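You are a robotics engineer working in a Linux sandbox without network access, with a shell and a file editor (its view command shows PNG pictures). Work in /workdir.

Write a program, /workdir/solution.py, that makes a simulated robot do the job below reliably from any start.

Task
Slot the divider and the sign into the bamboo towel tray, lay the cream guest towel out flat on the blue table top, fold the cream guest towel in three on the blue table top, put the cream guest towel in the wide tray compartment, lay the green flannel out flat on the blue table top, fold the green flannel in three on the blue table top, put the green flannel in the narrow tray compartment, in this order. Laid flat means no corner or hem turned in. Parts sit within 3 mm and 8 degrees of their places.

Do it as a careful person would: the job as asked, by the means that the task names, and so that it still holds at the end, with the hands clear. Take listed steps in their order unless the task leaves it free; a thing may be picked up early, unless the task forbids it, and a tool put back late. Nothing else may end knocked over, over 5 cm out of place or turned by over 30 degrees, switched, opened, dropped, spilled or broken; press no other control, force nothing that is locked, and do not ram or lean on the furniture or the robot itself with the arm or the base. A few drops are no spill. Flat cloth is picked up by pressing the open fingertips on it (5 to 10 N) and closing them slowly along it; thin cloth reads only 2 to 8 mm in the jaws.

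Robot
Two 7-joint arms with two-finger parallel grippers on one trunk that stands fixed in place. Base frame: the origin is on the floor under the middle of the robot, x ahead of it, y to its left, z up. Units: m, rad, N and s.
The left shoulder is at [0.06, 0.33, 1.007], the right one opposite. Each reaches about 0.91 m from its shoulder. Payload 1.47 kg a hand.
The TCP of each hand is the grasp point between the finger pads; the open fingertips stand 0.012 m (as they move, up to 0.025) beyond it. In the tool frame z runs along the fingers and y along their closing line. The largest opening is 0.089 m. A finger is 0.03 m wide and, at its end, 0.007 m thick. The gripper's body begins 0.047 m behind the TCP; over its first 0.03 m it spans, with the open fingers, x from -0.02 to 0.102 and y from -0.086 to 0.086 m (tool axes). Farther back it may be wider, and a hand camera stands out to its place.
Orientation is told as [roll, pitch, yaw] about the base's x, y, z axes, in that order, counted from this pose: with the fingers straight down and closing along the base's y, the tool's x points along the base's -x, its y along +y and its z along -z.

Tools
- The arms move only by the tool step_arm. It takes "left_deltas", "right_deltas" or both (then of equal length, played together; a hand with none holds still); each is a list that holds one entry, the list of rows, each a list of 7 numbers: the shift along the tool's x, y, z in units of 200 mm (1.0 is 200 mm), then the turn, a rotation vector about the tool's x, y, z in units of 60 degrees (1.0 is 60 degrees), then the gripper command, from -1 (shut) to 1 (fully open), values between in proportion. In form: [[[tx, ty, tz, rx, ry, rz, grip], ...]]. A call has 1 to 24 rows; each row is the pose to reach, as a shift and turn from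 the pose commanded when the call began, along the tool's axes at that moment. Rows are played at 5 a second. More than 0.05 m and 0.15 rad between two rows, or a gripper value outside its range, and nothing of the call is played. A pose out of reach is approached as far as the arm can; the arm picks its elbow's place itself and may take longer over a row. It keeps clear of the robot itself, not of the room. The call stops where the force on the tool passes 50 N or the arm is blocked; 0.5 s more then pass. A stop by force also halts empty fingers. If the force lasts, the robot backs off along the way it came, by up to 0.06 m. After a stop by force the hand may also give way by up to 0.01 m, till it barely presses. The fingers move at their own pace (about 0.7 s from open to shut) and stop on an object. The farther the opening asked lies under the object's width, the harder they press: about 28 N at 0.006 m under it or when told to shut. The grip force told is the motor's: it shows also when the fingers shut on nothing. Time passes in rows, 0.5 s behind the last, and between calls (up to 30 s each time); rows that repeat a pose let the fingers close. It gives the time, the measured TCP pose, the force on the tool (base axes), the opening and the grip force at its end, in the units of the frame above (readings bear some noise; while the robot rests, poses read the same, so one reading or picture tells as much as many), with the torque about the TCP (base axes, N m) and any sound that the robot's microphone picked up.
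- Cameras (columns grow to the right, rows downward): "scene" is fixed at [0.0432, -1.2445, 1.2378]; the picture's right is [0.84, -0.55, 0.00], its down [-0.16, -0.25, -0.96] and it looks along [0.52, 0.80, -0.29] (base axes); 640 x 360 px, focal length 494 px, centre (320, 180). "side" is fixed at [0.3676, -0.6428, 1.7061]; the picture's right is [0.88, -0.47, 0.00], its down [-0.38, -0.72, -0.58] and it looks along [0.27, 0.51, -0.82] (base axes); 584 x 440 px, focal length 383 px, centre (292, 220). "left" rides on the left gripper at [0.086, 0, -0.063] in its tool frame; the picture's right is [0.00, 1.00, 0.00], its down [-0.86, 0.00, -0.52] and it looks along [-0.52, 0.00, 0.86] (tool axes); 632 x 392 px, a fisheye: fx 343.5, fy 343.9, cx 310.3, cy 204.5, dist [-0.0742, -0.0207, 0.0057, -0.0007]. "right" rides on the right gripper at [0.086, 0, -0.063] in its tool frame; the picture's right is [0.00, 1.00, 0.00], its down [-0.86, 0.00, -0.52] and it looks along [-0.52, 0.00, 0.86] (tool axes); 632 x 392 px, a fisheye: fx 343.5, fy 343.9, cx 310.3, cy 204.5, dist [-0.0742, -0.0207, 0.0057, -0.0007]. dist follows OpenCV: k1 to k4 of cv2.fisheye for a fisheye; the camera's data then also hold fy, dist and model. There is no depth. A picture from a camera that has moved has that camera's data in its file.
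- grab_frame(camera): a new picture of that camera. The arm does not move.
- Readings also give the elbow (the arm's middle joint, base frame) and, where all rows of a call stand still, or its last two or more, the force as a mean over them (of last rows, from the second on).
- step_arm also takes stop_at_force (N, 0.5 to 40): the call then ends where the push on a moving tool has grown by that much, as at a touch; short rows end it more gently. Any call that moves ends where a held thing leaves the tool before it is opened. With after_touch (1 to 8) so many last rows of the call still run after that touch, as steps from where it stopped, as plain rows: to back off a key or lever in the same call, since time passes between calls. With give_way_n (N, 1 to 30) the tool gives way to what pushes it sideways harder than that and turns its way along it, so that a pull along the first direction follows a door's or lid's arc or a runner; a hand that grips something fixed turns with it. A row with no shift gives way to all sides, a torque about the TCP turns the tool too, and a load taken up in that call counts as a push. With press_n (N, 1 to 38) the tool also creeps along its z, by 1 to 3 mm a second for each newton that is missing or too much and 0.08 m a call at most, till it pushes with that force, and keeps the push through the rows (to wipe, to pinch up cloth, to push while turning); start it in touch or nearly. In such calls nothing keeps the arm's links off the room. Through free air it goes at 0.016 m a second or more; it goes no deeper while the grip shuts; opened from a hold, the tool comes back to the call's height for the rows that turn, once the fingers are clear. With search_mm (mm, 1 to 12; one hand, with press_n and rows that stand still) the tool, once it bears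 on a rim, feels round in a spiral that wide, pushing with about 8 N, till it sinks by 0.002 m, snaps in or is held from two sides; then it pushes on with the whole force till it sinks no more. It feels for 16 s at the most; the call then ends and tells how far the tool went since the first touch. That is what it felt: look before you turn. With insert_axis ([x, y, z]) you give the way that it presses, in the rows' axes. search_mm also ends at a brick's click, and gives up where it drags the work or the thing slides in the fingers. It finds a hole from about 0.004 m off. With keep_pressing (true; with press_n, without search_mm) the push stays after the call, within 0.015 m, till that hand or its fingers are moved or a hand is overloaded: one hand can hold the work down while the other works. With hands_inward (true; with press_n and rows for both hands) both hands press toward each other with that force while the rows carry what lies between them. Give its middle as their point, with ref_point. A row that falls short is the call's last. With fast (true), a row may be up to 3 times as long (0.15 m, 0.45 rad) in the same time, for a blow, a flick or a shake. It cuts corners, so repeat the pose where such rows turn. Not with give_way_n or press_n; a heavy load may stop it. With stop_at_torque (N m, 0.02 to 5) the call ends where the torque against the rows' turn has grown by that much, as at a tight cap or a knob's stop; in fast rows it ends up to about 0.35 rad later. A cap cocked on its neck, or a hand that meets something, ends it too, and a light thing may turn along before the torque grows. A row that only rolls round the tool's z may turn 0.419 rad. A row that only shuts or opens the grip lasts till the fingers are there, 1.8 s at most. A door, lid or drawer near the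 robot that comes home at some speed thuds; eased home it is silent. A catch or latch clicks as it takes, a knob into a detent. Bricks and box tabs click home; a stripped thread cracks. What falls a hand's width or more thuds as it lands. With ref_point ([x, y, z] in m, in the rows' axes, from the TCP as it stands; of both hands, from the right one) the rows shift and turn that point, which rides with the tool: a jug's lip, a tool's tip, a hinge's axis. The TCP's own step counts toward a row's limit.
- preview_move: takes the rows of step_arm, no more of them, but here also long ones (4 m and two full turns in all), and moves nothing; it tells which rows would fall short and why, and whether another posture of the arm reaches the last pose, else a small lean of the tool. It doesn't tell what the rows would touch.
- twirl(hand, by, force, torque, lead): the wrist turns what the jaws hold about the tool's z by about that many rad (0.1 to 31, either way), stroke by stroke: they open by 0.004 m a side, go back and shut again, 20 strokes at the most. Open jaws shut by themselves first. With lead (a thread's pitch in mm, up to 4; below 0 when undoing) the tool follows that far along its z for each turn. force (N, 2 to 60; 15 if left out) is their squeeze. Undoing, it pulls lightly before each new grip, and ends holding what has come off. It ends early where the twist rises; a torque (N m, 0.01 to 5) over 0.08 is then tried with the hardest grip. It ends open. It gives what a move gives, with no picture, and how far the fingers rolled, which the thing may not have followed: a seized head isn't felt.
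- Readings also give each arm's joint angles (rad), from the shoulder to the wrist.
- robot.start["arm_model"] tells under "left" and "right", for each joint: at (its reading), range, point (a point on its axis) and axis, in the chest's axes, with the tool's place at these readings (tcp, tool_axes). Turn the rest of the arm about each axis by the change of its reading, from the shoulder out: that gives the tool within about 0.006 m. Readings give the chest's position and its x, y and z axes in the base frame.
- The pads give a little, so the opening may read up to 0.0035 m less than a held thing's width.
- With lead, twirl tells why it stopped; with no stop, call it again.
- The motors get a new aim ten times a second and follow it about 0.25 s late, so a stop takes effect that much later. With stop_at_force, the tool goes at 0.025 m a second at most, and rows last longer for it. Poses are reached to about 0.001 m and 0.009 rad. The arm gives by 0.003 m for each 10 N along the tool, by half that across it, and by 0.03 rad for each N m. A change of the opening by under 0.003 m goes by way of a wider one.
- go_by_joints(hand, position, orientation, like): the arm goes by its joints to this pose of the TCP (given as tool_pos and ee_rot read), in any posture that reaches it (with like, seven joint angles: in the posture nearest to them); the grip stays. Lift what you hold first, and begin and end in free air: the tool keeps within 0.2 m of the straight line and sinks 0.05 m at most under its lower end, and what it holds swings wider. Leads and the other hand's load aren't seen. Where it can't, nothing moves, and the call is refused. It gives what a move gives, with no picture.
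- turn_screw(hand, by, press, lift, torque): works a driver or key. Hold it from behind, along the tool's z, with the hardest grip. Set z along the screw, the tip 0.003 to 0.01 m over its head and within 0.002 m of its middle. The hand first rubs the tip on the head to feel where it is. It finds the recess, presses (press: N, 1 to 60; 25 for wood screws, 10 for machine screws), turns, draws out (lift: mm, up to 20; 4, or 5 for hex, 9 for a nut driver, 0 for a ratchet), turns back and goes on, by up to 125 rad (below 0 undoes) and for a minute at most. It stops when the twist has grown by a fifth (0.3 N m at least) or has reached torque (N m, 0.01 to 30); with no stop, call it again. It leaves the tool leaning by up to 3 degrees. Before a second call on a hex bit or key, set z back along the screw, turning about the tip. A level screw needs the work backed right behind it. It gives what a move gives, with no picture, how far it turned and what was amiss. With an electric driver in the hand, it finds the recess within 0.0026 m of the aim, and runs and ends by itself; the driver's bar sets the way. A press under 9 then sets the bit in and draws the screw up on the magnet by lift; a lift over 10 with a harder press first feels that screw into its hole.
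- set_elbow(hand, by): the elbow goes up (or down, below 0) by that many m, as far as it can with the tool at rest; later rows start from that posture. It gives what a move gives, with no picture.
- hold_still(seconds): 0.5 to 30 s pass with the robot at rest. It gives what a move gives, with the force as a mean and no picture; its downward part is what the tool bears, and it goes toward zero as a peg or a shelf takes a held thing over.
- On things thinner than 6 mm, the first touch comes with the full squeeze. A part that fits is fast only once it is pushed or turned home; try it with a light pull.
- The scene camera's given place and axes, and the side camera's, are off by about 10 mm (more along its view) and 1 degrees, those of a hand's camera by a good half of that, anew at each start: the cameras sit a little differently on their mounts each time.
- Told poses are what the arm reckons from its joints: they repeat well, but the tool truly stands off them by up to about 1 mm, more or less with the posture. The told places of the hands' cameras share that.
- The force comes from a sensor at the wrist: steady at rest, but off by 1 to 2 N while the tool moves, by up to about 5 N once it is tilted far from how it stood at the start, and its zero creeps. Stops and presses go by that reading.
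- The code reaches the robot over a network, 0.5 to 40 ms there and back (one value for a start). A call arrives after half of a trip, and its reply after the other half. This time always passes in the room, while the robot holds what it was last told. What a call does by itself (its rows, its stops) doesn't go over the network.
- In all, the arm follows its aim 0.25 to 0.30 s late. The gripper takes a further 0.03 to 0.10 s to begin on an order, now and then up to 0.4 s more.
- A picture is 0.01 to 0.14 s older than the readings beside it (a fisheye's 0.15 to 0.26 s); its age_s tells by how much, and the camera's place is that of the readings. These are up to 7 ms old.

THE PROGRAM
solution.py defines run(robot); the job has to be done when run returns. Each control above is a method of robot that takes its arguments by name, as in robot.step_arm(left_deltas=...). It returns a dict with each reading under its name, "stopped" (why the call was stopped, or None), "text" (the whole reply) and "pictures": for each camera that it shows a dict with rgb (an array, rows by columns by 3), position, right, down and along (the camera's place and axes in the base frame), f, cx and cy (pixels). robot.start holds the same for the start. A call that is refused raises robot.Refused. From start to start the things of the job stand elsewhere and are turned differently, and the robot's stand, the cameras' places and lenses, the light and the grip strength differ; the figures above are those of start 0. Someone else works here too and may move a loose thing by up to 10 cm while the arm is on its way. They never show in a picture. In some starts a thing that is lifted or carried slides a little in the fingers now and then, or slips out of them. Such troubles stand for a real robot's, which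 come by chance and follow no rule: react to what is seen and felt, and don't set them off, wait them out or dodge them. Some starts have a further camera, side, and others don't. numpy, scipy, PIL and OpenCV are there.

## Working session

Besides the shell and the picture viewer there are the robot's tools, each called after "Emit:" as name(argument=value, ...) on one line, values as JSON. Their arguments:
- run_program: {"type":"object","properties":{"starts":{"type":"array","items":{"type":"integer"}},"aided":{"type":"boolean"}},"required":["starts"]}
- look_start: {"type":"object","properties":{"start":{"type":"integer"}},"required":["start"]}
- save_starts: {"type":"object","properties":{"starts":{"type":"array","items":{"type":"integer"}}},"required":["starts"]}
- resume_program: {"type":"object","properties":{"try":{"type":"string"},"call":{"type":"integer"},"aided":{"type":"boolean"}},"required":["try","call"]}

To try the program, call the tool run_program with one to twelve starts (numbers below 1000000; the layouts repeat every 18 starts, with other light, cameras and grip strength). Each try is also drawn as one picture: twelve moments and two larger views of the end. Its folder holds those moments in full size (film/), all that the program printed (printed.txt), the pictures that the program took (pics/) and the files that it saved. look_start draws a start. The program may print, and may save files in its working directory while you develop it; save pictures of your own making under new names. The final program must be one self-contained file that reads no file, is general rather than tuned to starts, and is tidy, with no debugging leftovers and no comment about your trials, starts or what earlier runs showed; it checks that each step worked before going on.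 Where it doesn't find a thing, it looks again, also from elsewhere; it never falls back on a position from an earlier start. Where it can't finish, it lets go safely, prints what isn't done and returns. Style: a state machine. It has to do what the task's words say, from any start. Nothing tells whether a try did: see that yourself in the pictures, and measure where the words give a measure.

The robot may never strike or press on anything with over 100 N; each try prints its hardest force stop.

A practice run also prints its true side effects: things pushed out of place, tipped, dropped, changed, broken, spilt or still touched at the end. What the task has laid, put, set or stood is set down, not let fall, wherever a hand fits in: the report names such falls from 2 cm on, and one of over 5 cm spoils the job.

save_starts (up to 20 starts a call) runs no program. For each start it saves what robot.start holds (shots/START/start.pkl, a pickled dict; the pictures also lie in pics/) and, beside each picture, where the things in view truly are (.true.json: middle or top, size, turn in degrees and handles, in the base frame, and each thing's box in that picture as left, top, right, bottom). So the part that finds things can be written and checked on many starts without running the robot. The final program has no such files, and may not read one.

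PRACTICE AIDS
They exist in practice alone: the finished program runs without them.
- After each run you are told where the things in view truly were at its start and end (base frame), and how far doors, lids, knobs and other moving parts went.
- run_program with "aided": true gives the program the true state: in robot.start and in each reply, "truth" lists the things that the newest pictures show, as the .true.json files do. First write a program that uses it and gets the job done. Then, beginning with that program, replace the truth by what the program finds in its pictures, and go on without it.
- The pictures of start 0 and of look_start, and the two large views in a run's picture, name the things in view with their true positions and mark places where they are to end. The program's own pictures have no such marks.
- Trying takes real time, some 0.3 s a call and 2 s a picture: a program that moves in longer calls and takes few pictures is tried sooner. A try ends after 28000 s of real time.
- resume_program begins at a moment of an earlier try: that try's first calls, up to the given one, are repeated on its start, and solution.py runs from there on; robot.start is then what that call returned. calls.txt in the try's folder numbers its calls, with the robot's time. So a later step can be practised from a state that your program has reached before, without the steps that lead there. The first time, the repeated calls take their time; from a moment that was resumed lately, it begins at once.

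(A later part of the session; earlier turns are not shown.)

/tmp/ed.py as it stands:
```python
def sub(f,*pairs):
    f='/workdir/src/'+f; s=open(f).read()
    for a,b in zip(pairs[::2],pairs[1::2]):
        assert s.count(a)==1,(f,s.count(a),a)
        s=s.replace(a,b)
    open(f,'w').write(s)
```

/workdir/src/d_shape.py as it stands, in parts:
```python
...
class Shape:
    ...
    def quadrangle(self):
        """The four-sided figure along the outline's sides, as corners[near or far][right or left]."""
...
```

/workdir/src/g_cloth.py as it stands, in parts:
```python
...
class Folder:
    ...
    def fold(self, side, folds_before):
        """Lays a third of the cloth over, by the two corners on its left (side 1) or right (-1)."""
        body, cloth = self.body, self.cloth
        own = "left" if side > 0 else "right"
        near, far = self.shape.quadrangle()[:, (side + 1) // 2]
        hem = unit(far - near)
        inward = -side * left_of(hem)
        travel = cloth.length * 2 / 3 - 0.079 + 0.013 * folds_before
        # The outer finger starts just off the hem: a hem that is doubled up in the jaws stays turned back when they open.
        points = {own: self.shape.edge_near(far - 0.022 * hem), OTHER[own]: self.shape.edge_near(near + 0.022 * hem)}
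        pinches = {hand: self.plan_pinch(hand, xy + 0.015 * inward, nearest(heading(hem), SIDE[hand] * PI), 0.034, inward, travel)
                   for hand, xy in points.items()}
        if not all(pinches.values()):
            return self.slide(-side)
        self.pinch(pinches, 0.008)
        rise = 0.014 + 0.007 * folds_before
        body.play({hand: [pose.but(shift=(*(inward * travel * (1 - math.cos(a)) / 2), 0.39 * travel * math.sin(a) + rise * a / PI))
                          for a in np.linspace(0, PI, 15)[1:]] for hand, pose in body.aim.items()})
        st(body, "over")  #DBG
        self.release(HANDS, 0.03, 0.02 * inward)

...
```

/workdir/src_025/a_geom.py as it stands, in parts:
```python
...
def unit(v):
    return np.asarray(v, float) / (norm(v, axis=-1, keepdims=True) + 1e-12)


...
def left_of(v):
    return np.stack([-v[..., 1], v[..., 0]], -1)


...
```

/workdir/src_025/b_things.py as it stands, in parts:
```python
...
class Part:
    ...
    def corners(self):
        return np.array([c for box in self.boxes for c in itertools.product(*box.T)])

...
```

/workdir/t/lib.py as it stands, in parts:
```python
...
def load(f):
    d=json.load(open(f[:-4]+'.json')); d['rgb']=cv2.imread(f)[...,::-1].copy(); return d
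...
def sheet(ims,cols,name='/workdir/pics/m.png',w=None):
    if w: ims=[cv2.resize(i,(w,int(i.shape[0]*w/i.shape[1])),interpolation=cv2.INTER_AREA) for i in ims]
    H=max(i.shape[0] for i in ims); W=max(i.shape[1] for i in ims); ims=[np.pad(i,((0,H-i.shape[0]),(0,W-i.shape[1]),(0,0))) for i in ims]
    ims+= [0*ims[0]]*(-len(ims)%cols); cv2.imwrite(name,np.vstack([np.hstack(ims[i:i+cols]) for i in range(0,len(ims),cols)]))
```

```bash
cd /workdir; grep -v 'drift\|posture\|joints' runs/033_start400/log.txt
```

```text
[    6] rect [0.2689, 0.2647] [0.2665, 0.2681] 0.0377 [0.0004, 0.0059, 0.0031, 0.0028] 0.9994
[    6] 0 [[0.398, 0.127, 0.745], [0.409, -0.135, 0.744], [0.676, -0.123, 0.744], [0.66, 0.145, 0.751]]
[   15] pinch t=480.2  ['r', [0.6549, -0.0954, 0.7672], [0.4, -1.4, 7.1], 0.0044] ['l', [0.429, -0.1094, 0.7681], [0.5, -2.2, 7.3], 0.006] 
[   23] over t=483.6  ['l', [0.4257, -0.0077, 0.7779], [0.3, 0.1, 0.5], 0.006] ['r', [0.6504, 0.0047, 0.7761], [-0.1, 0.2, 0.2], 0.0044] 
[   34] rect [0.2736, 0.2646] [0.1828, 0.1873] 0.0395 [0.0006, 0.0054, 0.0034, 0.0011] 0.6975
[   34] crease 0.0085
[   34] 1 [[0.397, 0.126, 0.745], [0.405, 0.019, 0.753], [0.672, 0.026, 0.754], [0.66, 0.143, 0.751]]
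[   44] pinch t=496.5  ['l', [0.6418, 0.1129, 0.7678], [-0.3, 1.3, 6.8], 0.0044] ['r', [0.4212, 0.1041, 0.7675], [0.8, 2.0, 7.6], 0.0064] 
[   53] over t=499.9  ['l', [0.6464, 0.0003, 0.7835], [0.2, -0.3, 0.5], 0.0044] ['r', [0.4265, -0.0104, 0.7847], [0.3, 0.5, 0.0], 0.0064] 
[   65] rect [0.2743, 0.2718] [0.0916, 0.0942] 0.0319 [0.0021, 0.0028, 0.0026, 0.0026] 0.3559
[   65] crease 0.0085
[   65] 2 [[0.403, -0.041, 0.762], [0.405, 0.025, 0.751], [0.671, 0.029, 0.751], [0.669, -0.025, 0.768]]
```

```bash
cd /workdir && python3 - <<'E'
exec(open('/workdir/t/lib.py').read())
ims=[]
for n in ('033','031','032'):
    d=f'/workdir/runs/{n}_start400'
    F=[f for f in sorted(glob.glob(d+'/pics/*.png')) if '/000_' not in f and ('left' in f or 'right' in f)]
    cr=lambda f,y=100,x=170:cv2.imread(f)[y:y+240,x:x+300]
    ims+=[cr(F[4]),cr(F[11]),cv2.resize(cv2.imread(d+'/o02.jpg'),(300,240)),cv2.resize(cv2.imread(d+'/o03.jpg')[40:-40,50:-50],(300,240))]
sheet(ims,4)
E
```

```text
[ WARN:0@0.846] global loadsave.cpp:275 findDecoder imread_('/workdir/runs/033_start400/o02.jpg'): can't open/read file: check file path/integrity
Traceback (most recent call last):
  File "<stdin>", line 7, in <module>
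cv2.error: OpenCV(4.12.0) /io/opencv/modules/imgproc/src/resize.cpp:4208: error: (-215:Assertion failed) !ssize.empty() in function 'resize'
```

```bash
cd /workdir && python3 - <<'E'
exec(open('/workdir/t/lib.py').read())
ims=[]
for n in ('033','031','032'):
    d=f'/workdir/runs/{n}_start400'
    F=[f for f in sorted(glob.glob(d+'/pics/*.png')) if '/000_' not in f and ('left' in f or 'right' in f)]
    cr=lambda f,y=100,x=170:cv2.imread(f)[y:y+280,x:x+280]
    def zoom(f):
        im=cv2.imread(f); m=(im[...,1].astype(int)-im[...,0]>20)&(im[...,1].astype(int)-im[...,2]>15); y,x=np.nonzero(m); y,x=int(np.median(y)),int(np.median(x))
        return cv2.resize(cv2.getRectSubPix(im,(220,220),(x,y)),(280,280),interpolation=cv2.INTER_CUBIC)
    ims+=[cr(F[5]),cr(F[10]),zoom(F[9]),zoom(F[14]),zoom(F[15])]
sheet(ims,5)
E
```

```text
(no output)
```

View /workdir/pics/m.png

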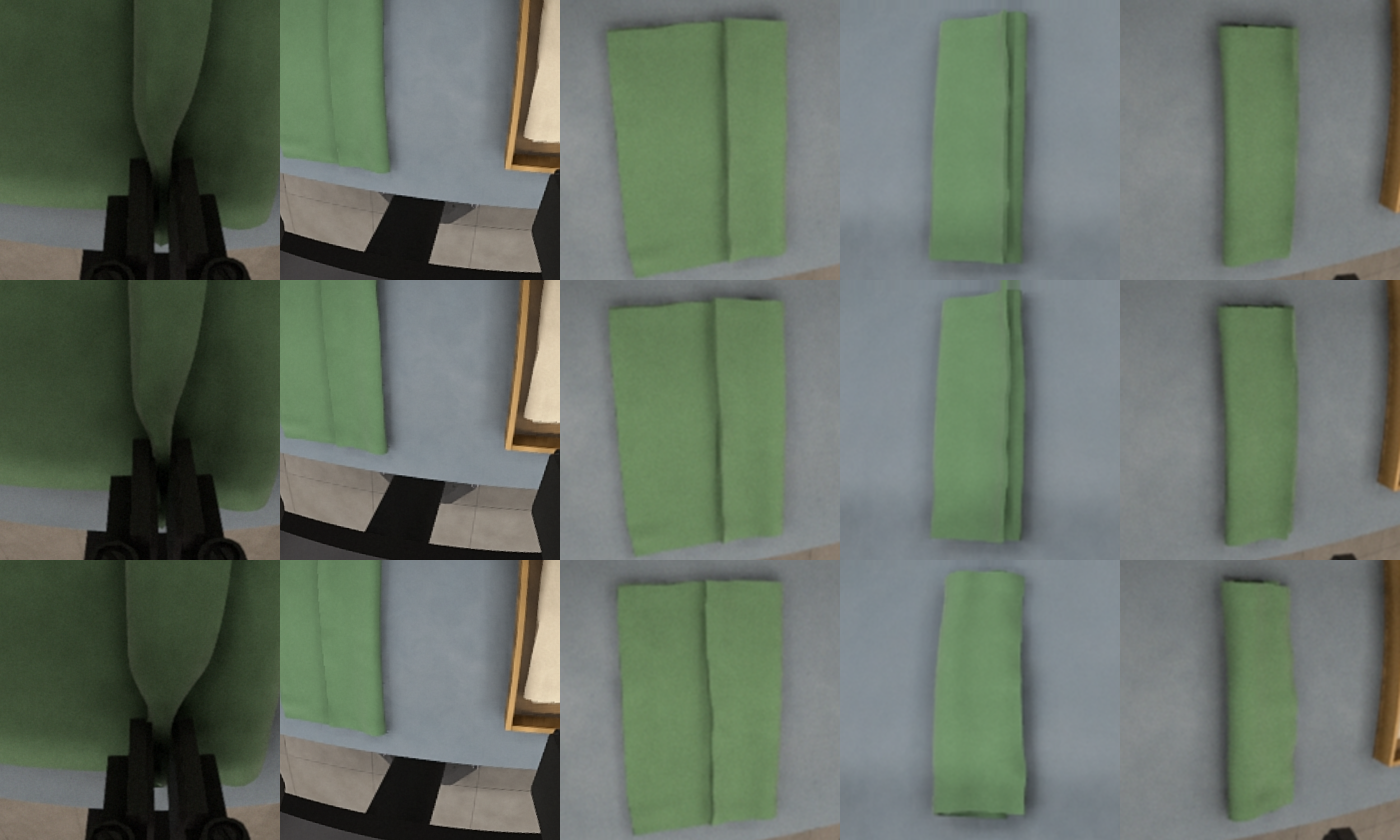

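```bash
cd /workdir && python3 - <<'E'
import pickle,numpy as np
from numpy.linalg import norm
R=pickle.load(open('/workdir/t/crease.pkl','rb'))
print(sum(r['truth'] is not None for r in R))
for a,r in zip(R,R[1:]):
    if r['folds']==2 and r['truth']:
        t=r['truth']; C=np.array(t['own_corners']); m=np.array(t['centre'])
        E=[(i,(i+1)%4) for i in range(4) if abs(C[i,0]-C[(i+1)%4,0])>.2]
        d=sorted(((C[i,1]+C[j,1])/2-m[1])*r['side'] for i,j in E)
        print(r['name'],r['cloth'],'W',np.round(a['width'],3),'w',np.round(r['width'],3),'outer %.3f inner %.3f'%tuple(d))
E
ls runs/025_start400 runs/025_start400/film | head -50; ls runs/025_start400/pics | grep true | head
```

```text
57
021_start112 cream W [0.281 0.282] w [0.144 0.145] outer -0.061 inner 0.059
021_start112 green W [0.177 0.191] w [0.088 0.096] outer -0.036 inner 0.034
021_start113 cream W [0.28  0.279] w [0.136 0.131] outer -0.067 inner 0.055
021_start113 green W [0.18  0.174] w [0.09  0.082] outer -0.036 inner 0.035
021_start114 cream W [0.269 0.267] w [0.134 0.126] outer -0.067 inner 0.001
021_start114 green W [0.175 0.174] w [0.087 0.088] outer -0.029 inner 0.034
021_start115 cream W [0.258 0.281] w [0.125 0.135] outer -0.068 inner 0.042
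021_start115 green W [0.171 0.173] w [0.084 0.089] outer -0.029 inner 0.035
021_start116 cream W [0.263 0.285] w [0.123 0.138] outer -0.067 inner 0.041
021_start116 green W [0.179 0.176] w [0.093 0.09 ] outer -0.032 inner 0.032
021_start117 cream W [0.283 0.279] w [0.137 0.134] outer -0.069 inner 0.052
021_start117 green W [0.187 0.185] w [0.095 0.093] outer -0.034 inner 0.032
021_start126 cream W [0.281 0.28 ] w [0.13  0.136] outer -0.073 inner 0.051
021_start126 green W [0.175 0.175] w [0.09  0.085] outer -0.033 inner 0.036
021_start127 cream W [0.279 0.282] w [0.134 0.138] outer -0.066 inner 0.053
021_start127 green W [0.178 0.176] w [0.086 0.086] outer -0.034 inner 0.037
021_start127 green W [0.179 0.174] w [0.089 0.085] outer -0.032 inner 0.028
021_start128 cream W [0.282 0.28 ] w [0.142 0.132] outer -0.066 inner 0.057
021_start128 green W [0.187 0.187] w [0.099 0.095] outer -0.028 inner 0.025
021_start129 cream W [0.28  0.283] w [0.124 0.13 ] outer -0.022 inner 0.038
021_start129 green W [0.177 0.172] w [0.095 0.092] outer -0.025 inner 0.037
021_start129 green W [0.178 0.173] w [0.091 0.085] outer -0.033 inner 0.038
021_start145 cream W [0.276 0.278] w [0.128 0.128] outer -0.066 inner 0.052
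021_start145 green W [0.178 0.175] w [0.086 0.083] outer -0.033 inner 0.035
021_start145 green W [0.179 0.186] w [0.091 0.091] outer -0.033 inner 0.022
021_start147 cream W [0.281 0.275] w [0.145 0.14 ] outer -0.058 inner 0.060
021_start147 green W [0.173 0.174] w [0.083 0.083] outer -0.034 inner 0.037
021_start147 green W [0.172 0.171] w [0.086 0.082] outer -0.031 inner 0.037
runs/025_start400:
calls.txt
film
film.png
keep.json
o01.jpg
o02.jpg
o03.jpg
o04.jpg
o05.jpg
o06.jpg
o07.jpg
o08.jpg
o09.jpg
o10.jpg
o11.jpg
o12.jpg
o13.jpg
o14.jpg
o15.jpg
o16.jpg
o17.jpg
o18.jpg
o19.jpg
pics
printed.txt
solution.py

runs/025_start400/film:
00_0s.png
01_29s.png
02_58s.png
03_87s.png
04_111s.png
05_143s.png
06_183s.png
07_229s.png
08_288s.png
09_361s.png
10_448s.png
11_537s.png
```

```bash
cd /workdir && python3 - <<'E'
exec(open('/workdir/t/ed.py').read())
sub('g_cloth.py','''        near, far = self.shape.quadrangle()[:, (side + 1) // 2]
        hem = unit(far - near)
        inward = -side * left_of(hem)
        travel = cloth.length * 2 / 3 - 0.079 + 0.013 * folds_before
''','''        corners = self.shape.quadrangle()
        near, far = corners[:, (side + 1) // 2]
        hem, wide = unit(far - near), norm(corners[:, 1] - corners[:, 0], axis=1).mean()
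        inward = -side * left_of(hem)
        flap = min(wide / 2, wide - cloth.length / 3) if folds_before else cloth.length / 3
        travel = 2 * flap - 0.08 + 0.013 * folds_before
''')
E
./mk.sh
```

```text
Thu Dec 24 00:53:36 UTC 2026
```

Emit:
run_program(starts=[500,501,502,503,504,505,506,507,508,509,510,511], aided=true)

```text
start 500: the program ran to its end; ended at 569 s after 359 calls; force stops 0; side effects: none; picture: runs/034_start500/film.png
truly, at the start (base frame, m): dark divider middle [0.668, -0.01, 0.762], turned 169.0 degrees; towel sign middle [0.749, 0.261, 0.78], turned -119.0 degrees; cream guest towel middle [0.714, 0.402, 0.763], its own corners [[0.718, 0.483, 0.743], [0.647, 0.405, 0.743], [0.66, 0.265, 0.743], [0.717, 0.485, 0.78]], 23% lying open; blue table top top [0.72, 0.0, 0.74], turned -90.0 degrees; wide tray compartment top [0.615, -0.308, 0.746], turned -90.0 degrees; green flannel middle [0.462, 0.371, 0.761], its own corners [[0.509, 0.357, 0.744], [0.466, 0.275, 0.743], [0.39, 0.292, 0.747], [0.539, 0.424, 0.749]], 30% lying open; narrow tray compartment top [0.615, -0.469, 0.746], turned -90.0 degrees
truly, at the end (base frame, m): dark divider middle [0.609, -0.401, 0.768], turned 90.0 degrees; towel sign middle [0.79, -0.32, 0.786], turned -90.0 degrees; cream guest towel middle [0.612, -0.304, 0.757], its own corners [[0.745, -0.379, 0.772], [0.471, -0.352, 0.765], [0.474, -0.249, 0.751], [0.742, -0.255, 0.756]], 35% lying open; blue table top top [0.72, 0.0, 0.74], turned -90.0 degrees; wide tray compartment top [0.609, -0.307, 0.746], turned -90.0 degrees; green flannel middle [0.609, -0.468, 0.755], its own corners [[0.479, -0.502, 0.758], [0.482, -0.43, 0.766], [0.749, -0.435, 0.764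], [0.745, -0.492, 0.76]], 36% lying open; narrow tray compartment top [0.609, -0.468, 0.746], turned -90.0 degrees; bamboo towel tray middle [0.623, -0.374, 0.76], turned -90.0 degrees; towel tray leaflet middle [0.907, 0.025, 0.873], turned -90.0 degrees

start 501: the program ran to its end; ended at 562 s after 388 calls; force stops 0; side effects: none; picture: runs/034_start501/film.png
truly, at the start (base frame, m): dark divider middle [0.62, -0.193, 0.762], turned -160.0 degrees; towel sign middle [0.519, -0.09, 0.78], turned -92.0 degrees; cream guest towel middle [0.576, 0.246, 0.764], its own corners [[0.579, 0.322, 0.743], [0.507, 0.244, 0.743], [0.537, 0.104, 0.743], [0.569, 0.327, 0.794]], 23% lying open; blue table top top [0.57, -0.2, 0.74], turned -90.0 degrees; wide tray compartment top [0.465, -0.508, 0.746], turned -90.0 degrees; green flannel middle [0.383, 0.206, 0.763], its own corners [[0.425, 0.2, 0.745], [0.397, 0.111, 0.745], [0.331, 0.116, 0.747], [0.454, 0.271, 0.751]], 29% lying open; narrow tray compartment top [0.465, -0.669, 0.746], turned -90.0 degrees
truly, at the end (base frame, m): dark divider middle [0.494, -0.342, 0.762], turned 88.0 degrees; towel sign middle [0.519, -0.09, 0.78], turned -92.0 degrees; cream guest towel middle [0.576, 0.246, 0.764], its own corners [[0.579, 0.322, 0.743], [0.507, 0.244, 0.743], [0.537, 0.104, 0.743], [0.569, 0.327, 0.794]], 23% lying open; blue table top top [0.57, -0.2, 0.74], turned -90.0 degrees; wide tray compartment top [0.466, -0.443, 0.746], turned -92.0 degrees; green flannel middle [0.383, 0.206, 0.763], its own corners [[0.425, 0.2, 0.745], [0.397, 0.111, 0.745], [0.331, 0.116, 0.747], [0.454, 0.271, 0.751]], 29% lying open; narrow tray compartment top [0.461, -0.604, 0.746],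 turned -92.0 degrees; bamboo towel tray middle [0.478, -0.511, 0.76], turned -92.0 degrees; towel tray leaflet middle [0.803, -0.211, 0.873], turned -93.0 degrees
SLOT_IN: stopped in row 7 (right hand): the held thing left the tool; the commanded pose is now the measured one
SLOT_IN: the divider is not properly in the jaws
SLOT_IN: the divider is not properly in the jaws
SLOT_IN: the divider is not properly in the jaws
SLOT_IN: the divider is not properly in the jaws
SLOT_IN: the divider is not properly in the jaws
SLOT_IN: the divider is not properly in the jaws
SLOT_IN: the divider is not properly in the jaws
SLOT_IN: the divider is not properly in the jaws
SLOT_IN: the divider is not properly in the jaws
SLOT_IN: the divider is not properly in the jaws
SLOT_IN: the divider is not properly in the jaws
SLOT_IN: the divider is not properly in the jaws
SLOT_IN: the divider is not properly in the jaws
SLOT_IN: the divider is not properly in the jaws
SLOT_IN: the divider is not properly in the jaws
SLOT_IN: the divider is not properly in the jaws
SLOT_IN: the divider is not properly in the jaws
Not done: slot in the divider, slot in the sign, lay out the cream guest towel, fold the cream guest towel, put away the cream guest towel, lay out the green flannel, fold the green flannel, put away the green flannel

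start 502: the program ran to its end; ended at 546 s after 354 calls; force stops 0; side effects: none; picture: runs/034_start502/film.png
truly, at the start (base frame, m): dark divider middle [0.664, -0.011, 0.762], turned -142.0 degrees; towel sign middle [0.772, 0.196, 0.78], turned -107.0 degrees; cream guest towel middle [0.763, 0.469, 0.764], its own corners [[0.742, 0.541, 0.743], [0.699, 0.447, 0.743], [0.765, 0.322, 0.743], [0.739, 0.546, 0.79]], 22% lying open; blue table top top [0.72, 0.0, 0.74], turned -90.0 degrees; wide tray compartment top [0.615, -0.308, 0.746], turned -90.0 degrees; green flannel middle [0.541, 0.327, 0.762], its own corners [[0.578, 0.311, 0.743], [0.52, 0.237, 0.745], [0.473, 0.253, 0.747], [0.632, 0.377, 0.751]], 28% lying open; narrow tray compartment top [0.615, -0.469, 0.746], turned -90.0 degrees
truly, at the end (base frame, m): dark divider middle [0.609, -0.402, 0.768], turned 90.0 degrees; towel sign middle [0.79, -0.321, 0.786], turned -90.0 degrees; cream guest towel middle [0.602, -0.306, 0.758], its own corners [[0.744, -0.38, 0.761], [0.469, -0.367, 0.767], [0.466, -0.252, 0.753], [0.711, -0.283, 0.772]], 33% lying open; blue table top top [0.72, 0.0, 0.74], turned -90.0 degrees; wide tray compartment top [0.61, -0.308, 0.746], turned -90.0 degrees; green flannel middle [0.614, -0.463, 0.759], its own corners [[0.739, -0.432, 0.767], [0.487, -0.446, 0.756], [0.485, -0.508, 0.757], [0.739, -0.491, 0.749]], 34% lying open; narrow tray compartment top [0.609, -0.469, 0.746], turned -90.0 degrees; bamboo towel tray middle [0.623, -0.375, 0.76], turned -90.0 degrees; towel tray leaflet middle [0.944, -0.033, 0.873], turned -86.0 degrees

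start 503: the program ran to its end; ended at 789 s after 524 calls; force stops 0; side effects: none; picture: runs/034_start503/film.png
truly, at the start (base frame, m): dark divider middle [0.564, -0.117, 0.762], turned -125.0 degrees; towel sign middle [0.683, 0.053, 0.78], turned -113.0 degrees; cream guest towel middle [0.61, 0.264, 0.765], its own corners [[0.633, 0.344, 0.743], [0.548, 0.28, 0.743], [0.529, 0.151, 0.743], [0.623, 0.342, 0.798]], 23% lying open; blue table top top [0.62, -0.2, 0.74], turned -90.0 degrees; wide tray compartment top [0.515, -0.508, 0.746], turned -90.0 degrees; green flannel middle [0.369, 0.168, 0.76], its own corners [[0.412, 0.156, 0.743], [0.384, 0.068, 0.744], [0.301, 0.086, 0.748], [0.445, 0.223, 0.749]], 30% lying open; narrow tray compartment top [0.515, -0.669, 0.746], turned -90.0 degrees
truly, at the end (base frame, m): dark divider middle [0.511, -0.601, 0.768], turned -90.0 degrees; towel sign middle [0.692, -0.521, 0.786], turned -90.0 degrees; cream guest towel middle [0.508, -0.509, 0.755], its own corners [[0.649, -0.582, 0.771], [0.372, -0.569, 0.767], [0.371, -0.446, 0.755], [0.641, -0.452, 0.755]], 34% lying open; blue table top top [0.62, -0.2, 0.74], turned -90.0 degrees; wide tray compartment top [0.511, -0.508, 0.746], turned -90.0 degrees; green flannel middle [0.509, -0.668, 0.755], its own corners [[0.648, -0.627, 0.764], [0.641, -0.697, 0.754], [0.378, -0.706, 0.757], [0.382, -0.625, 0.765]], 36% lying open; narrow tray compartment top [0.51, -0.669, 0.746], turned -90.0 degrees; bamboo towel tray middle [0.525, -0.576, 0.76], turned -90.0 degrees; towel tray leaflet middle [0.851, -0.173, 0.873], turned -90.0 degrees
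SLOT_IN: stopped in row 9 (right hand): the held thing left the tool; the commanded pose is now the measured one
SLOT_IN: stopped in row 13 (right hand): the held thing left the tool; the commanded pose is now the measured one
SLOT_IN: stopped in row 24 (right hand): the held thing left the tool; the commanded pose is now the measured one
SLOT_IN: stopped in row 14 (right hand): the held thing left the tool; the commanded pose is now the measured one
FOLD: a pose was out of reach

start 504: the program ran to its end; ended at 482 s after 308 calls; force stops 0; side effects: none; picture: runs/034_start504/film.png
truly, at the start (base frame, m): dark divider middle [0.717, -0.055, 0.762], turned 65.0 degrees; towel sign middle [0.7, 0.081, 0.78], turned -89.0 degrees; cream guest towel middle [0.789, 0.413, 0.764], its own corners [[0.762, 0.489, 0.743], [0.729, 0.391, 0.743], [0.803, 0.268, 0.743], [0.764, 0.491, 0.793]], 22% lying open; blue table top top [0.77, -0.05, 0.74], turned -90.0 degrees; wide tray compartment top [0.665, -0.358, 0.746], turned -90.0 degrees; green flannel middle [0.569, 0.388, 0.763], its own corners [[0.605, 0.372, 0.743], [0.556, 0.286, 0.749], [0.491, 0.319, 0.748], [0.657, 0.437, 0.755]], 30% lying open; narrow tray compartment top [0.665, -0.519, 0.746], turned -90.0 degrees; bamboo towel tray middle [0.679, -0.425, 0.76], turned -90.0 degrees
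truly, at the end (base frame, m): dark divider middle [0.661, -0.451, 0.768], turned 90.0 degrees; towel sign middle [0.842, -0.371, 0.786], turned -90.0 degrees; cream guest towel middle [0.661, -0.349, 0.755], its own corners [[0.798, -0.426, 0.763], [0.523, -0.412, 0.764], [0.527, -0.287, 0.761], [0.797, -0.297, 0.759]], 33% lying open; blue table top top [0.77, -0.05, 0.74], turned -90.0 degrees; wide tray compartment top [0.661, -0.358, 0.746], turned -90.0 degrees; green flannel middle [0.661, -0.521, 0.755], its own corners [[0.799, -0.567, 0.762], [0.532, -0.55, 0.763], [0.532, -0.483, 0.758], [0.795, -0.502, 0.754]], 36% lying open; narrow tray compartment top [0.661, -0.519, 0.746], turned -90.0 degrees; bamboo towel tray middle [0.675, -0.425, 0.76], turned -90.0 degrees; towel tray leaflet middle [1.002, -0.066, 0.873], turned -92.0 degrees

start 505: the program ran to its end; ended at 516 s after 322 calls; force stops 0; side effects: none; picture: runs/034_start505/film.png
truly, at the start (base frame, m): dark divider middle [0.572, -0.202, 0.762], turned -54.0 degrees; towel sign middle [0.768, -0.022, 0.78], turned -113.0 degrees; cream guest towel middle [0.665, 0.152, 0.763], its own corners [[0.668, 0.233, 0.743], [0.597, 0.155, 0.743], [0.61, 0.015, 0.743], [0.667, 0.235, 0.78]], 23% lying open; blue table top top [0.67, -0.25, 0.74], turned -90.0 degrees; wide tray compartment top [0.565, -0.558, 0.746], turned -90.0 degrees; green flannel middle [0.447, 0.072, 0.761], its own corners [[0.494, 0.057, 0.744], [0.455, -0.028, 0.743], [0.385, -0.011, 0.747], [0.519, 0.12, 0.745]], 30% lying open; narrow tray compartment top [0.565, -0.719, 0.746], turned -90.0 degrees; bamboo towel tray middle [0.579, -0.625, 0.76], turned -90.0 degrees
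truly, at the end (base frame, m): dark divider middle [0.557, -0.65, 0.768], turned -90.0 degrees; towel sign middle [0.737, -0.569, 0.786], turned -90.0 degrees; cream guest towel middle [0.553, -0.557, 0.755], its own corners [[0.697, -0.618, 0.764], [0.419, -0.615, 0.765], [0.415, -0.498, 0.754], [0.685, -0.504, 0.765]], 36% lying open; blue table top top [0.67, -0.25, 0.74], turned -90.0 degrees; wide tray compartment top [0.556, -0.557, 0.746], turned -90.0 degrees; green flannel middle [0.558, -0.708, 0.756], its own corners [[0.435, -0.678, 0.756], [0.43, -0.742, 0.768], [0.687, -0.745, 0.77], [0.695, -0.681, 0.76]], 35% lying open; narrow tray compartment top [0.557, -0.718, 0.746], turned -90.0 degrees; bamboo towel tray middle [0.571, -0.624, 0.76], turned -90.0 degrees; towel tray leaflet middle [0.909, -0.25, 0.873], turned -90.0 degrees

start 506: the program ran to its end; ended at 572 s after 357 calls; force stops 0; side effects: none; picture: runs/034_start506/film.png
truly, at the start (base frame, m): dark divider middle [0.622, -0.264, 0.762], turned -95.0 degrees; towel sign middle [0.704, -0.109, 0.78], turned -114.0 degrees; cream guest towel middle [0.738, 0.156, 0.765], its own corners [[0.75, 0.234, 0.744], [0.672, 0.166, 0.743], [0.679, 0.034, 0.743], [0.744, 0.229, 0.791]], 22% lying open; blue table top top [0.72, -0.3, 0.74], turned -90.0 degrees; wide tray compartment top [0.615, -0.608, 0.746], turned -90.0 degrees; green flannel middle [0.527, 0.107, 0.761], its own corners [[0.569, 0.084, 0.743], [0.513, 0.008, 0.748], [0.443, 0.038, 0.747], [0.613, 0.141, 0.748]], 30% lying open; narrow tray compartment top [0.615, -0.769, 0.746], turned -90.0 degrees
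truly, at the end (base frame, m): dark divider middle [0.608, -0.701, 0.768], turned -90.0 degrees; towel sign middle [0.789, -0.62, 0.786], turned -90.0 degrees; cream guest towel middle [0.609, -0.617, 0.757], its own corners [[0.473, -0.656, 0.768], [0.739, -0.685, 0.754], [0.754, -0.554, 0.763], [0.48, -0.543, 0.764]], 33% lying open; blue table top top [0.72, -0.3, 0.74], turned -90.0 degrees; wide tray compartment top [0.609, -0.608, 0.746], turned -90.0 degrees; green flannel middle [0.616, -0.76, 0.755], its own corners [[0.485, -0.727, 0.755], [0.483, -0.793, 0.766], [0.744, -0.809, 0.769], [0.751, -0.732, 0.761]], 36% lying open; narrow tray compartment top [0.608, -0.769, 0.746], turned -90.0 degrees; bamboo towel tray middle [0.622, -0.675, 0.76], turned -90.0 degrees
DRAG_OUT: a pinch missed the green flannel

start 507: the program ran to its end; ended at 706 s after 465 calls; force stops 2, the hardest at 57 N; side effects: none; picture: runs/034_start507/film.png
truly, at the start (base frame, m): dark divider middle [0.661, 0.114, 0.762], turned -123.0 degrees; towel sign middle [0.711, 0.329, 0.78], turned -129.0 degrees; cream guest towel middle [0.676, 0.613, 0.765], its own corners [[0.663, 0.687, 0.743], [0.606, 0.601, 0.743], [0.663, 0.467, 0.743], [0.655, 0.691, 0.793]], 23% lying open; blue table top top [0.67, 0.15, 0.74], turned -90.0 degrees; wide tray compartment top [0.565, -0.158, 0.746], turned -90.0 degrees; green flannel middle [0.455, 0.505, 0.762], its own corners [[0.492, 0.482, 0.744], [0.429, 0.413, 0.745], [0.364, 0.444, 0.746], [0.548, 0.532, 0.755]], 30% lying open; narrow tray compartment top [0.565, -0.319, 0.746], turned -90.0 degrees; bamboo towel tray middle [0.579, -0.225, 0.76], turned -90.0 degrees
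truly, at the end (base frame, m): dark divider middle [0.552, -0.205, 0.768], turned 92.0 degrees; towel sign middle [0.731, -0.118, 0.786], turned -88.0 degrees; cream guest towel middle [0.548, -0.111, 0.756], its own corners [[0.691, -0.179, 0.763], [0.414, -0.181, 0.756], [0.413, -0.053, 0.766], [0.683, -0.05, 0.756]], 34% lying open; blue table top top [0.67, 0.15, 0.74], turned -90.0 degrees; wide tray compartment top [0.55, -0.111, 0.746], turned -88.0 degrees; green flannel middle [0.548, -0.29, 0.758], its own corners [[0.694, -0.312, 0.771], [0.432, -0.336, 0.792], [0.424, -0.27, 0.759], [0.672, -0.244, 0.754]], 32% lying open; narrow tray compartment top [0.554, -0.272, 0.746], turned -88.0 degrees; bamboo towel tray middle [0.566, -0.178, 0.76], turned -88.0 degrees
SLOT_IN: stopped in row 14 (right hand): the held thing left the tool; the commanded pose is now the measured one
FOLD: stopped in row 8 (right hand): the force on the tool passed its limit at 50 N (the readings are from after the stop); the commanded pose is now the measured one
FOLD: stopped in row 3 (right hand): the held thing left the tool; the commanded pose is now the measured one
SPREAD: stopped in row 15 (right hand): the force on the tool passed its limit at 57 N (the readings are from after the stop); the commanded pose is now the measured one

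start 508: the program ran to its end; ended at 528 s after 338 calls; force stops 0; side effects: none; picture: runs/034_start508/film.png
truly, at the start (base frame, m): dark divider middle [0.664, 0.041, 0.762], turned -34.0 degrees; towel sign middle [0.774, 0.266, 0.78], turned -98.0 degrees; cream guest towel middle [0.758, 0.444, 0.764], its own corners [[0.755, 0.529, 0.743], [0.694, 0.444, 0.743], [0.72, 0.303, 0.743], [0.751, 0.519, 0.801]], 23% lying open; blue table top top [0.72, 0.0, 0.74], turned -90.0 degrees; wide tray compartment top [0.615, -0.308, 0.746], turned -90.0 degrees; green flannel middle [0.528, 0.38, 0.762], its own corners [[0.571, 0.373, 0.744], [0.543, 0.286, 0.744], [0.474, 0.288, 0.747], [0.6, 0.448, 0.751]], 28% lying open; narrow tray compartment top [0.615, -0.469, 0.746], turned -90.0 degrees; bamboo towel tray middle [0.629, -0.375, 0.76], turned -90.0 degrees
truly, at the end (base frame, m): dark divider middle [0.613, -0.401, 0.768], turned -90.0 degrees; towel sign middle [0.794, -0.32, 0.786], turned -90.0 degrees; cream guest towel middle [0.61, -0.307, 0.756], its own corners [[0.751, -0.383, 0.759], [0.473, -0.372, 0.759], [0.478, -0.245, 0.765], [0.747, -0.253, 0.755]], 34% lying open; blue table top top [0.72, 0.0, 0.74], turned -90.0 degrees; wide tray compartment top [0.612, -0.308, 0.746], turned -90.0 degrees; green flannel middle [0.614, -0.466, 0.755], its own corners [[0.484, -0.504, 0.759], [0.485, -0.426, 0.762], [0.753, -0.424, 0.771], [0.746, -0.495, 0.758]], 36% lying open; narrow tray compartment top [0.612, -0.469, 0.746], turned -90.0 degrees; bamboo towel tray middle [0.626, -0.375, 0.76], turned -90.0 degrees
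SLOT_IN: stopped in row 16 (right hand): the held thing left the tool; the commanded pose is now the measured one

start 509: the program ran to its end; ended at 572 s after 365 calls; force stops 0; side effects: none; picture: runs/034_start509/film.png
truly, at the start (base frame, m): dark divider middle [0.642, -0.082, 0.762], turned 113.0 degrees; towel sign middle [0.76, 0.096, 0.78], turned -70.0 degrees; cream guest towel middle [0.715, 0.302, 0.763], its own corners [[0.718, 0.383, 0.743], [0.647, 0.305, 0.743], [0.66, 0.165, 0.743], [0.717, 0.385, 0.78]], 23% lying open; blue table top top [0.72, -0.1, 0.74], turned -90.0 degrees; wide tray compartment top [0.615, -0.408, 0.746], turned -90.0 degrees; green flannel middle [0.517, 0.293, 0.761], its own corners [[0.564, 0.287, 0.744], [0.537, 0.199, 0.743], [0.465, 0.202, 0.747], [0.583, 0.358, 0.751]], 30% lying open; narrow tray compartment top [0.615, -0.569, 0.746], turned -90.0 degrees; bamboo towel tray middle [0.629, -0.475, 0.76], turned -90.0 degrees
truly, at the end (base frame, m): dark divider middle [0.609, -0.501, 0.768], turned 90.0 degrees; towel sign middle [0.79, -0.421, 0.786], turned -90.0 degrees; cream guest towel middle [0.612, -0.398, 0.758], its own corners [[0.474, -0.472, 0.757], [0.749, -0.466, 0.772], [0.741, -0.346, 0.771], [0.474, -0.35, 0.767]], 33% lying open; blue table top top [0.72, -0.1, 0.74], turned -90.0 degrees; wide tray compartment top [0.609, -0.407, 0.746], turned -90.0 degrees; green flannel middle [0.606, -0.567, 0.756], its own corners [[0.483, -0.521, 0.766], [0.747, -0.551, 0.767], [0.736, -0.607, 0.756], [0.479, -0.593, 0.756]], 34% lying open; narrow tray compartment top [0.609, -0.568, 0.746], turned -90.0 degrees; bamboo towel tray middle [0.623, -0.475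, 0.76], turned -90.0 degrees; towel tray leaflet middle [0.958, -0.096, 0.873], turned -90.0 degrees

start 510: the program ran to its end; ended at 531 s after 335 calls; force stops 0; side effects: none; picture: runs/034_start510/film.png
truly, at the start (base frame, m): dark divider middle [0.493, -0.42, 0.762], turned -51.0 degrees; towel sign middle [0.571, -0.18, 0.78], turned -72.0 degrees; cream guest towel middle [0.571, 0.1, 0.763], its own corners [[0.569, 0.171, 0.743], [0.505, 0.091, 0.743], [0.546, -0.045, 0.743], [0.555, 0.177, 0.788]], 23% lying open; blue table top top [0.57, -0.35, 0.74], turned -90.0 degrees; wide tray compartment top [0.465, -0.658, 0.746], turned -90.0 degrees; green flannel middle [0.384, -0.011, 0.761], its own corners [[0.426, -0.021, 0.744], [0.391, -0.107, 0.744], [0.322, -0.093, 0.747], [0.463, 0.048, 0.752]], 29% lying open; narrow tray compartment top [0.465, -0.819, 0.746], turned -90.0 degrees; bamboo towel tray middle [0.479, -0.725, 0.76], turned -90.0 degrees
truly, at the end (base frame, m): dark divider middle [0.457, -0.751, 0.768], turned -90.0 degrees; towel sign middle [0.639, -0.67, 0.786], turned -90.0 degrees; cream guest towel middle [0.452, -0.669, 0.756], its own corners [[0.586, -0.722, 0.764], [0.314, -0.713, 0.77], [0.324, -0.59, 0.758], [0.598, -0.607, 0.75]], 34% lying open; blue table top top [0.57, -0.35, 0.74], turned -90.0 degrees; wide tray compartment top [0.458, -0.657, 0.746], turned -90.0 degrees; green flannel middle [0.457, -0.817, 0.755], its own corners [[0.331, -0.855, 0.759], [0.329, -0.783, 0.768], [0.593, -0.785, 0.769], [0.587, -0.853, 0.758]], 35% lying open; narrow tray compartment top [0.458, -0.818, 0.746], turned -90.0 degrees; bamboo towel tray middle [0.472, -0.725, 0.76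], turned -90.0 degrees; towel tray leaflet middle [0.79, -0.423, 0.873], turned -88.0 degrees

start 511: the program ran to its end; ended at 491 s after 316 calls; force stops 0; side effects: none; picture: runs/034_start511/film.png
truly, at the start (base frame, m): dark divider middle [0.531, -0.156, 0.762], turned 56.0 degrees; towel sign middle [0.55, 0.047, 0.78], turned -78.0 degrees; cream guest towel middle [0.591, 0.301, 0.764], its own corners [[0.583, 0.375, 0.743], [0.522, 0.29, 0.743], [0.571, 0.156, 0.743], [0.57, 0.379, 0.794]], 23% lying open; blue table top top [0.57, -0.15, 0.74], turned -90.0 degrees; wide tray compartment top [0.465, -0.458, 0.746], turned -90.0 degrees; green flannel middle [0.364, 0.265, 0.761], its own corners [[0.408, 0.265, 0.744], [0.39, 0.174, 0.743], [0.323, 0.17, 0.747], [0.426, 0.34, 0.751]], 29% lying open; narrow tray compartment top [0.465, -0.619, 0.746], turned -90.0 degrees; bamboo towel tray middle [0.479, -0.525, 0.76], turned -90.0 degrees; towel tray leaflet middle [0.81, -0.131, 0.873], turned -89.0 degrees
truly, at the end (base frame, m): dark divider middle [0.46, -0.552, 0.768], turned 90.0 degrees; towel sign middle [0.642, -0.47, 0.786], turned -90.0 degrees; cream guest towel middle [0.465, -0.457, 0.757], its own corners [[0.596, -0.536, 0.761], [0.321, -0.517, 0.763], [0.328, -0.397, 0.755], [0.597, -0.413, 0.767]], 34% lying open; blue table top top [0.57, -0.15, 0.74], turned -90.0 degrees; wide tray compartment top [0.461, -0.458, 0.746], turned -90.0 degrees; green flannel middle [0.46, -0.617, 0.755], its own corners [[0.602, -0.581, 0.767], [0.593, -0.642, 0.758], [0.329, -0.651, 0.757], [0.334, -0.578, 0.765]], 36% lying open; narrow tray compartment top [0.46, -0.619, 0.746], turned -90.0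 degrees; bamboo towel tray middle [0.474, -0.525, 0.76], turned -90.0 degrees; towel tray leaflet middle [0.81, -0.131, 0.873], turned -89.0 degrees
```

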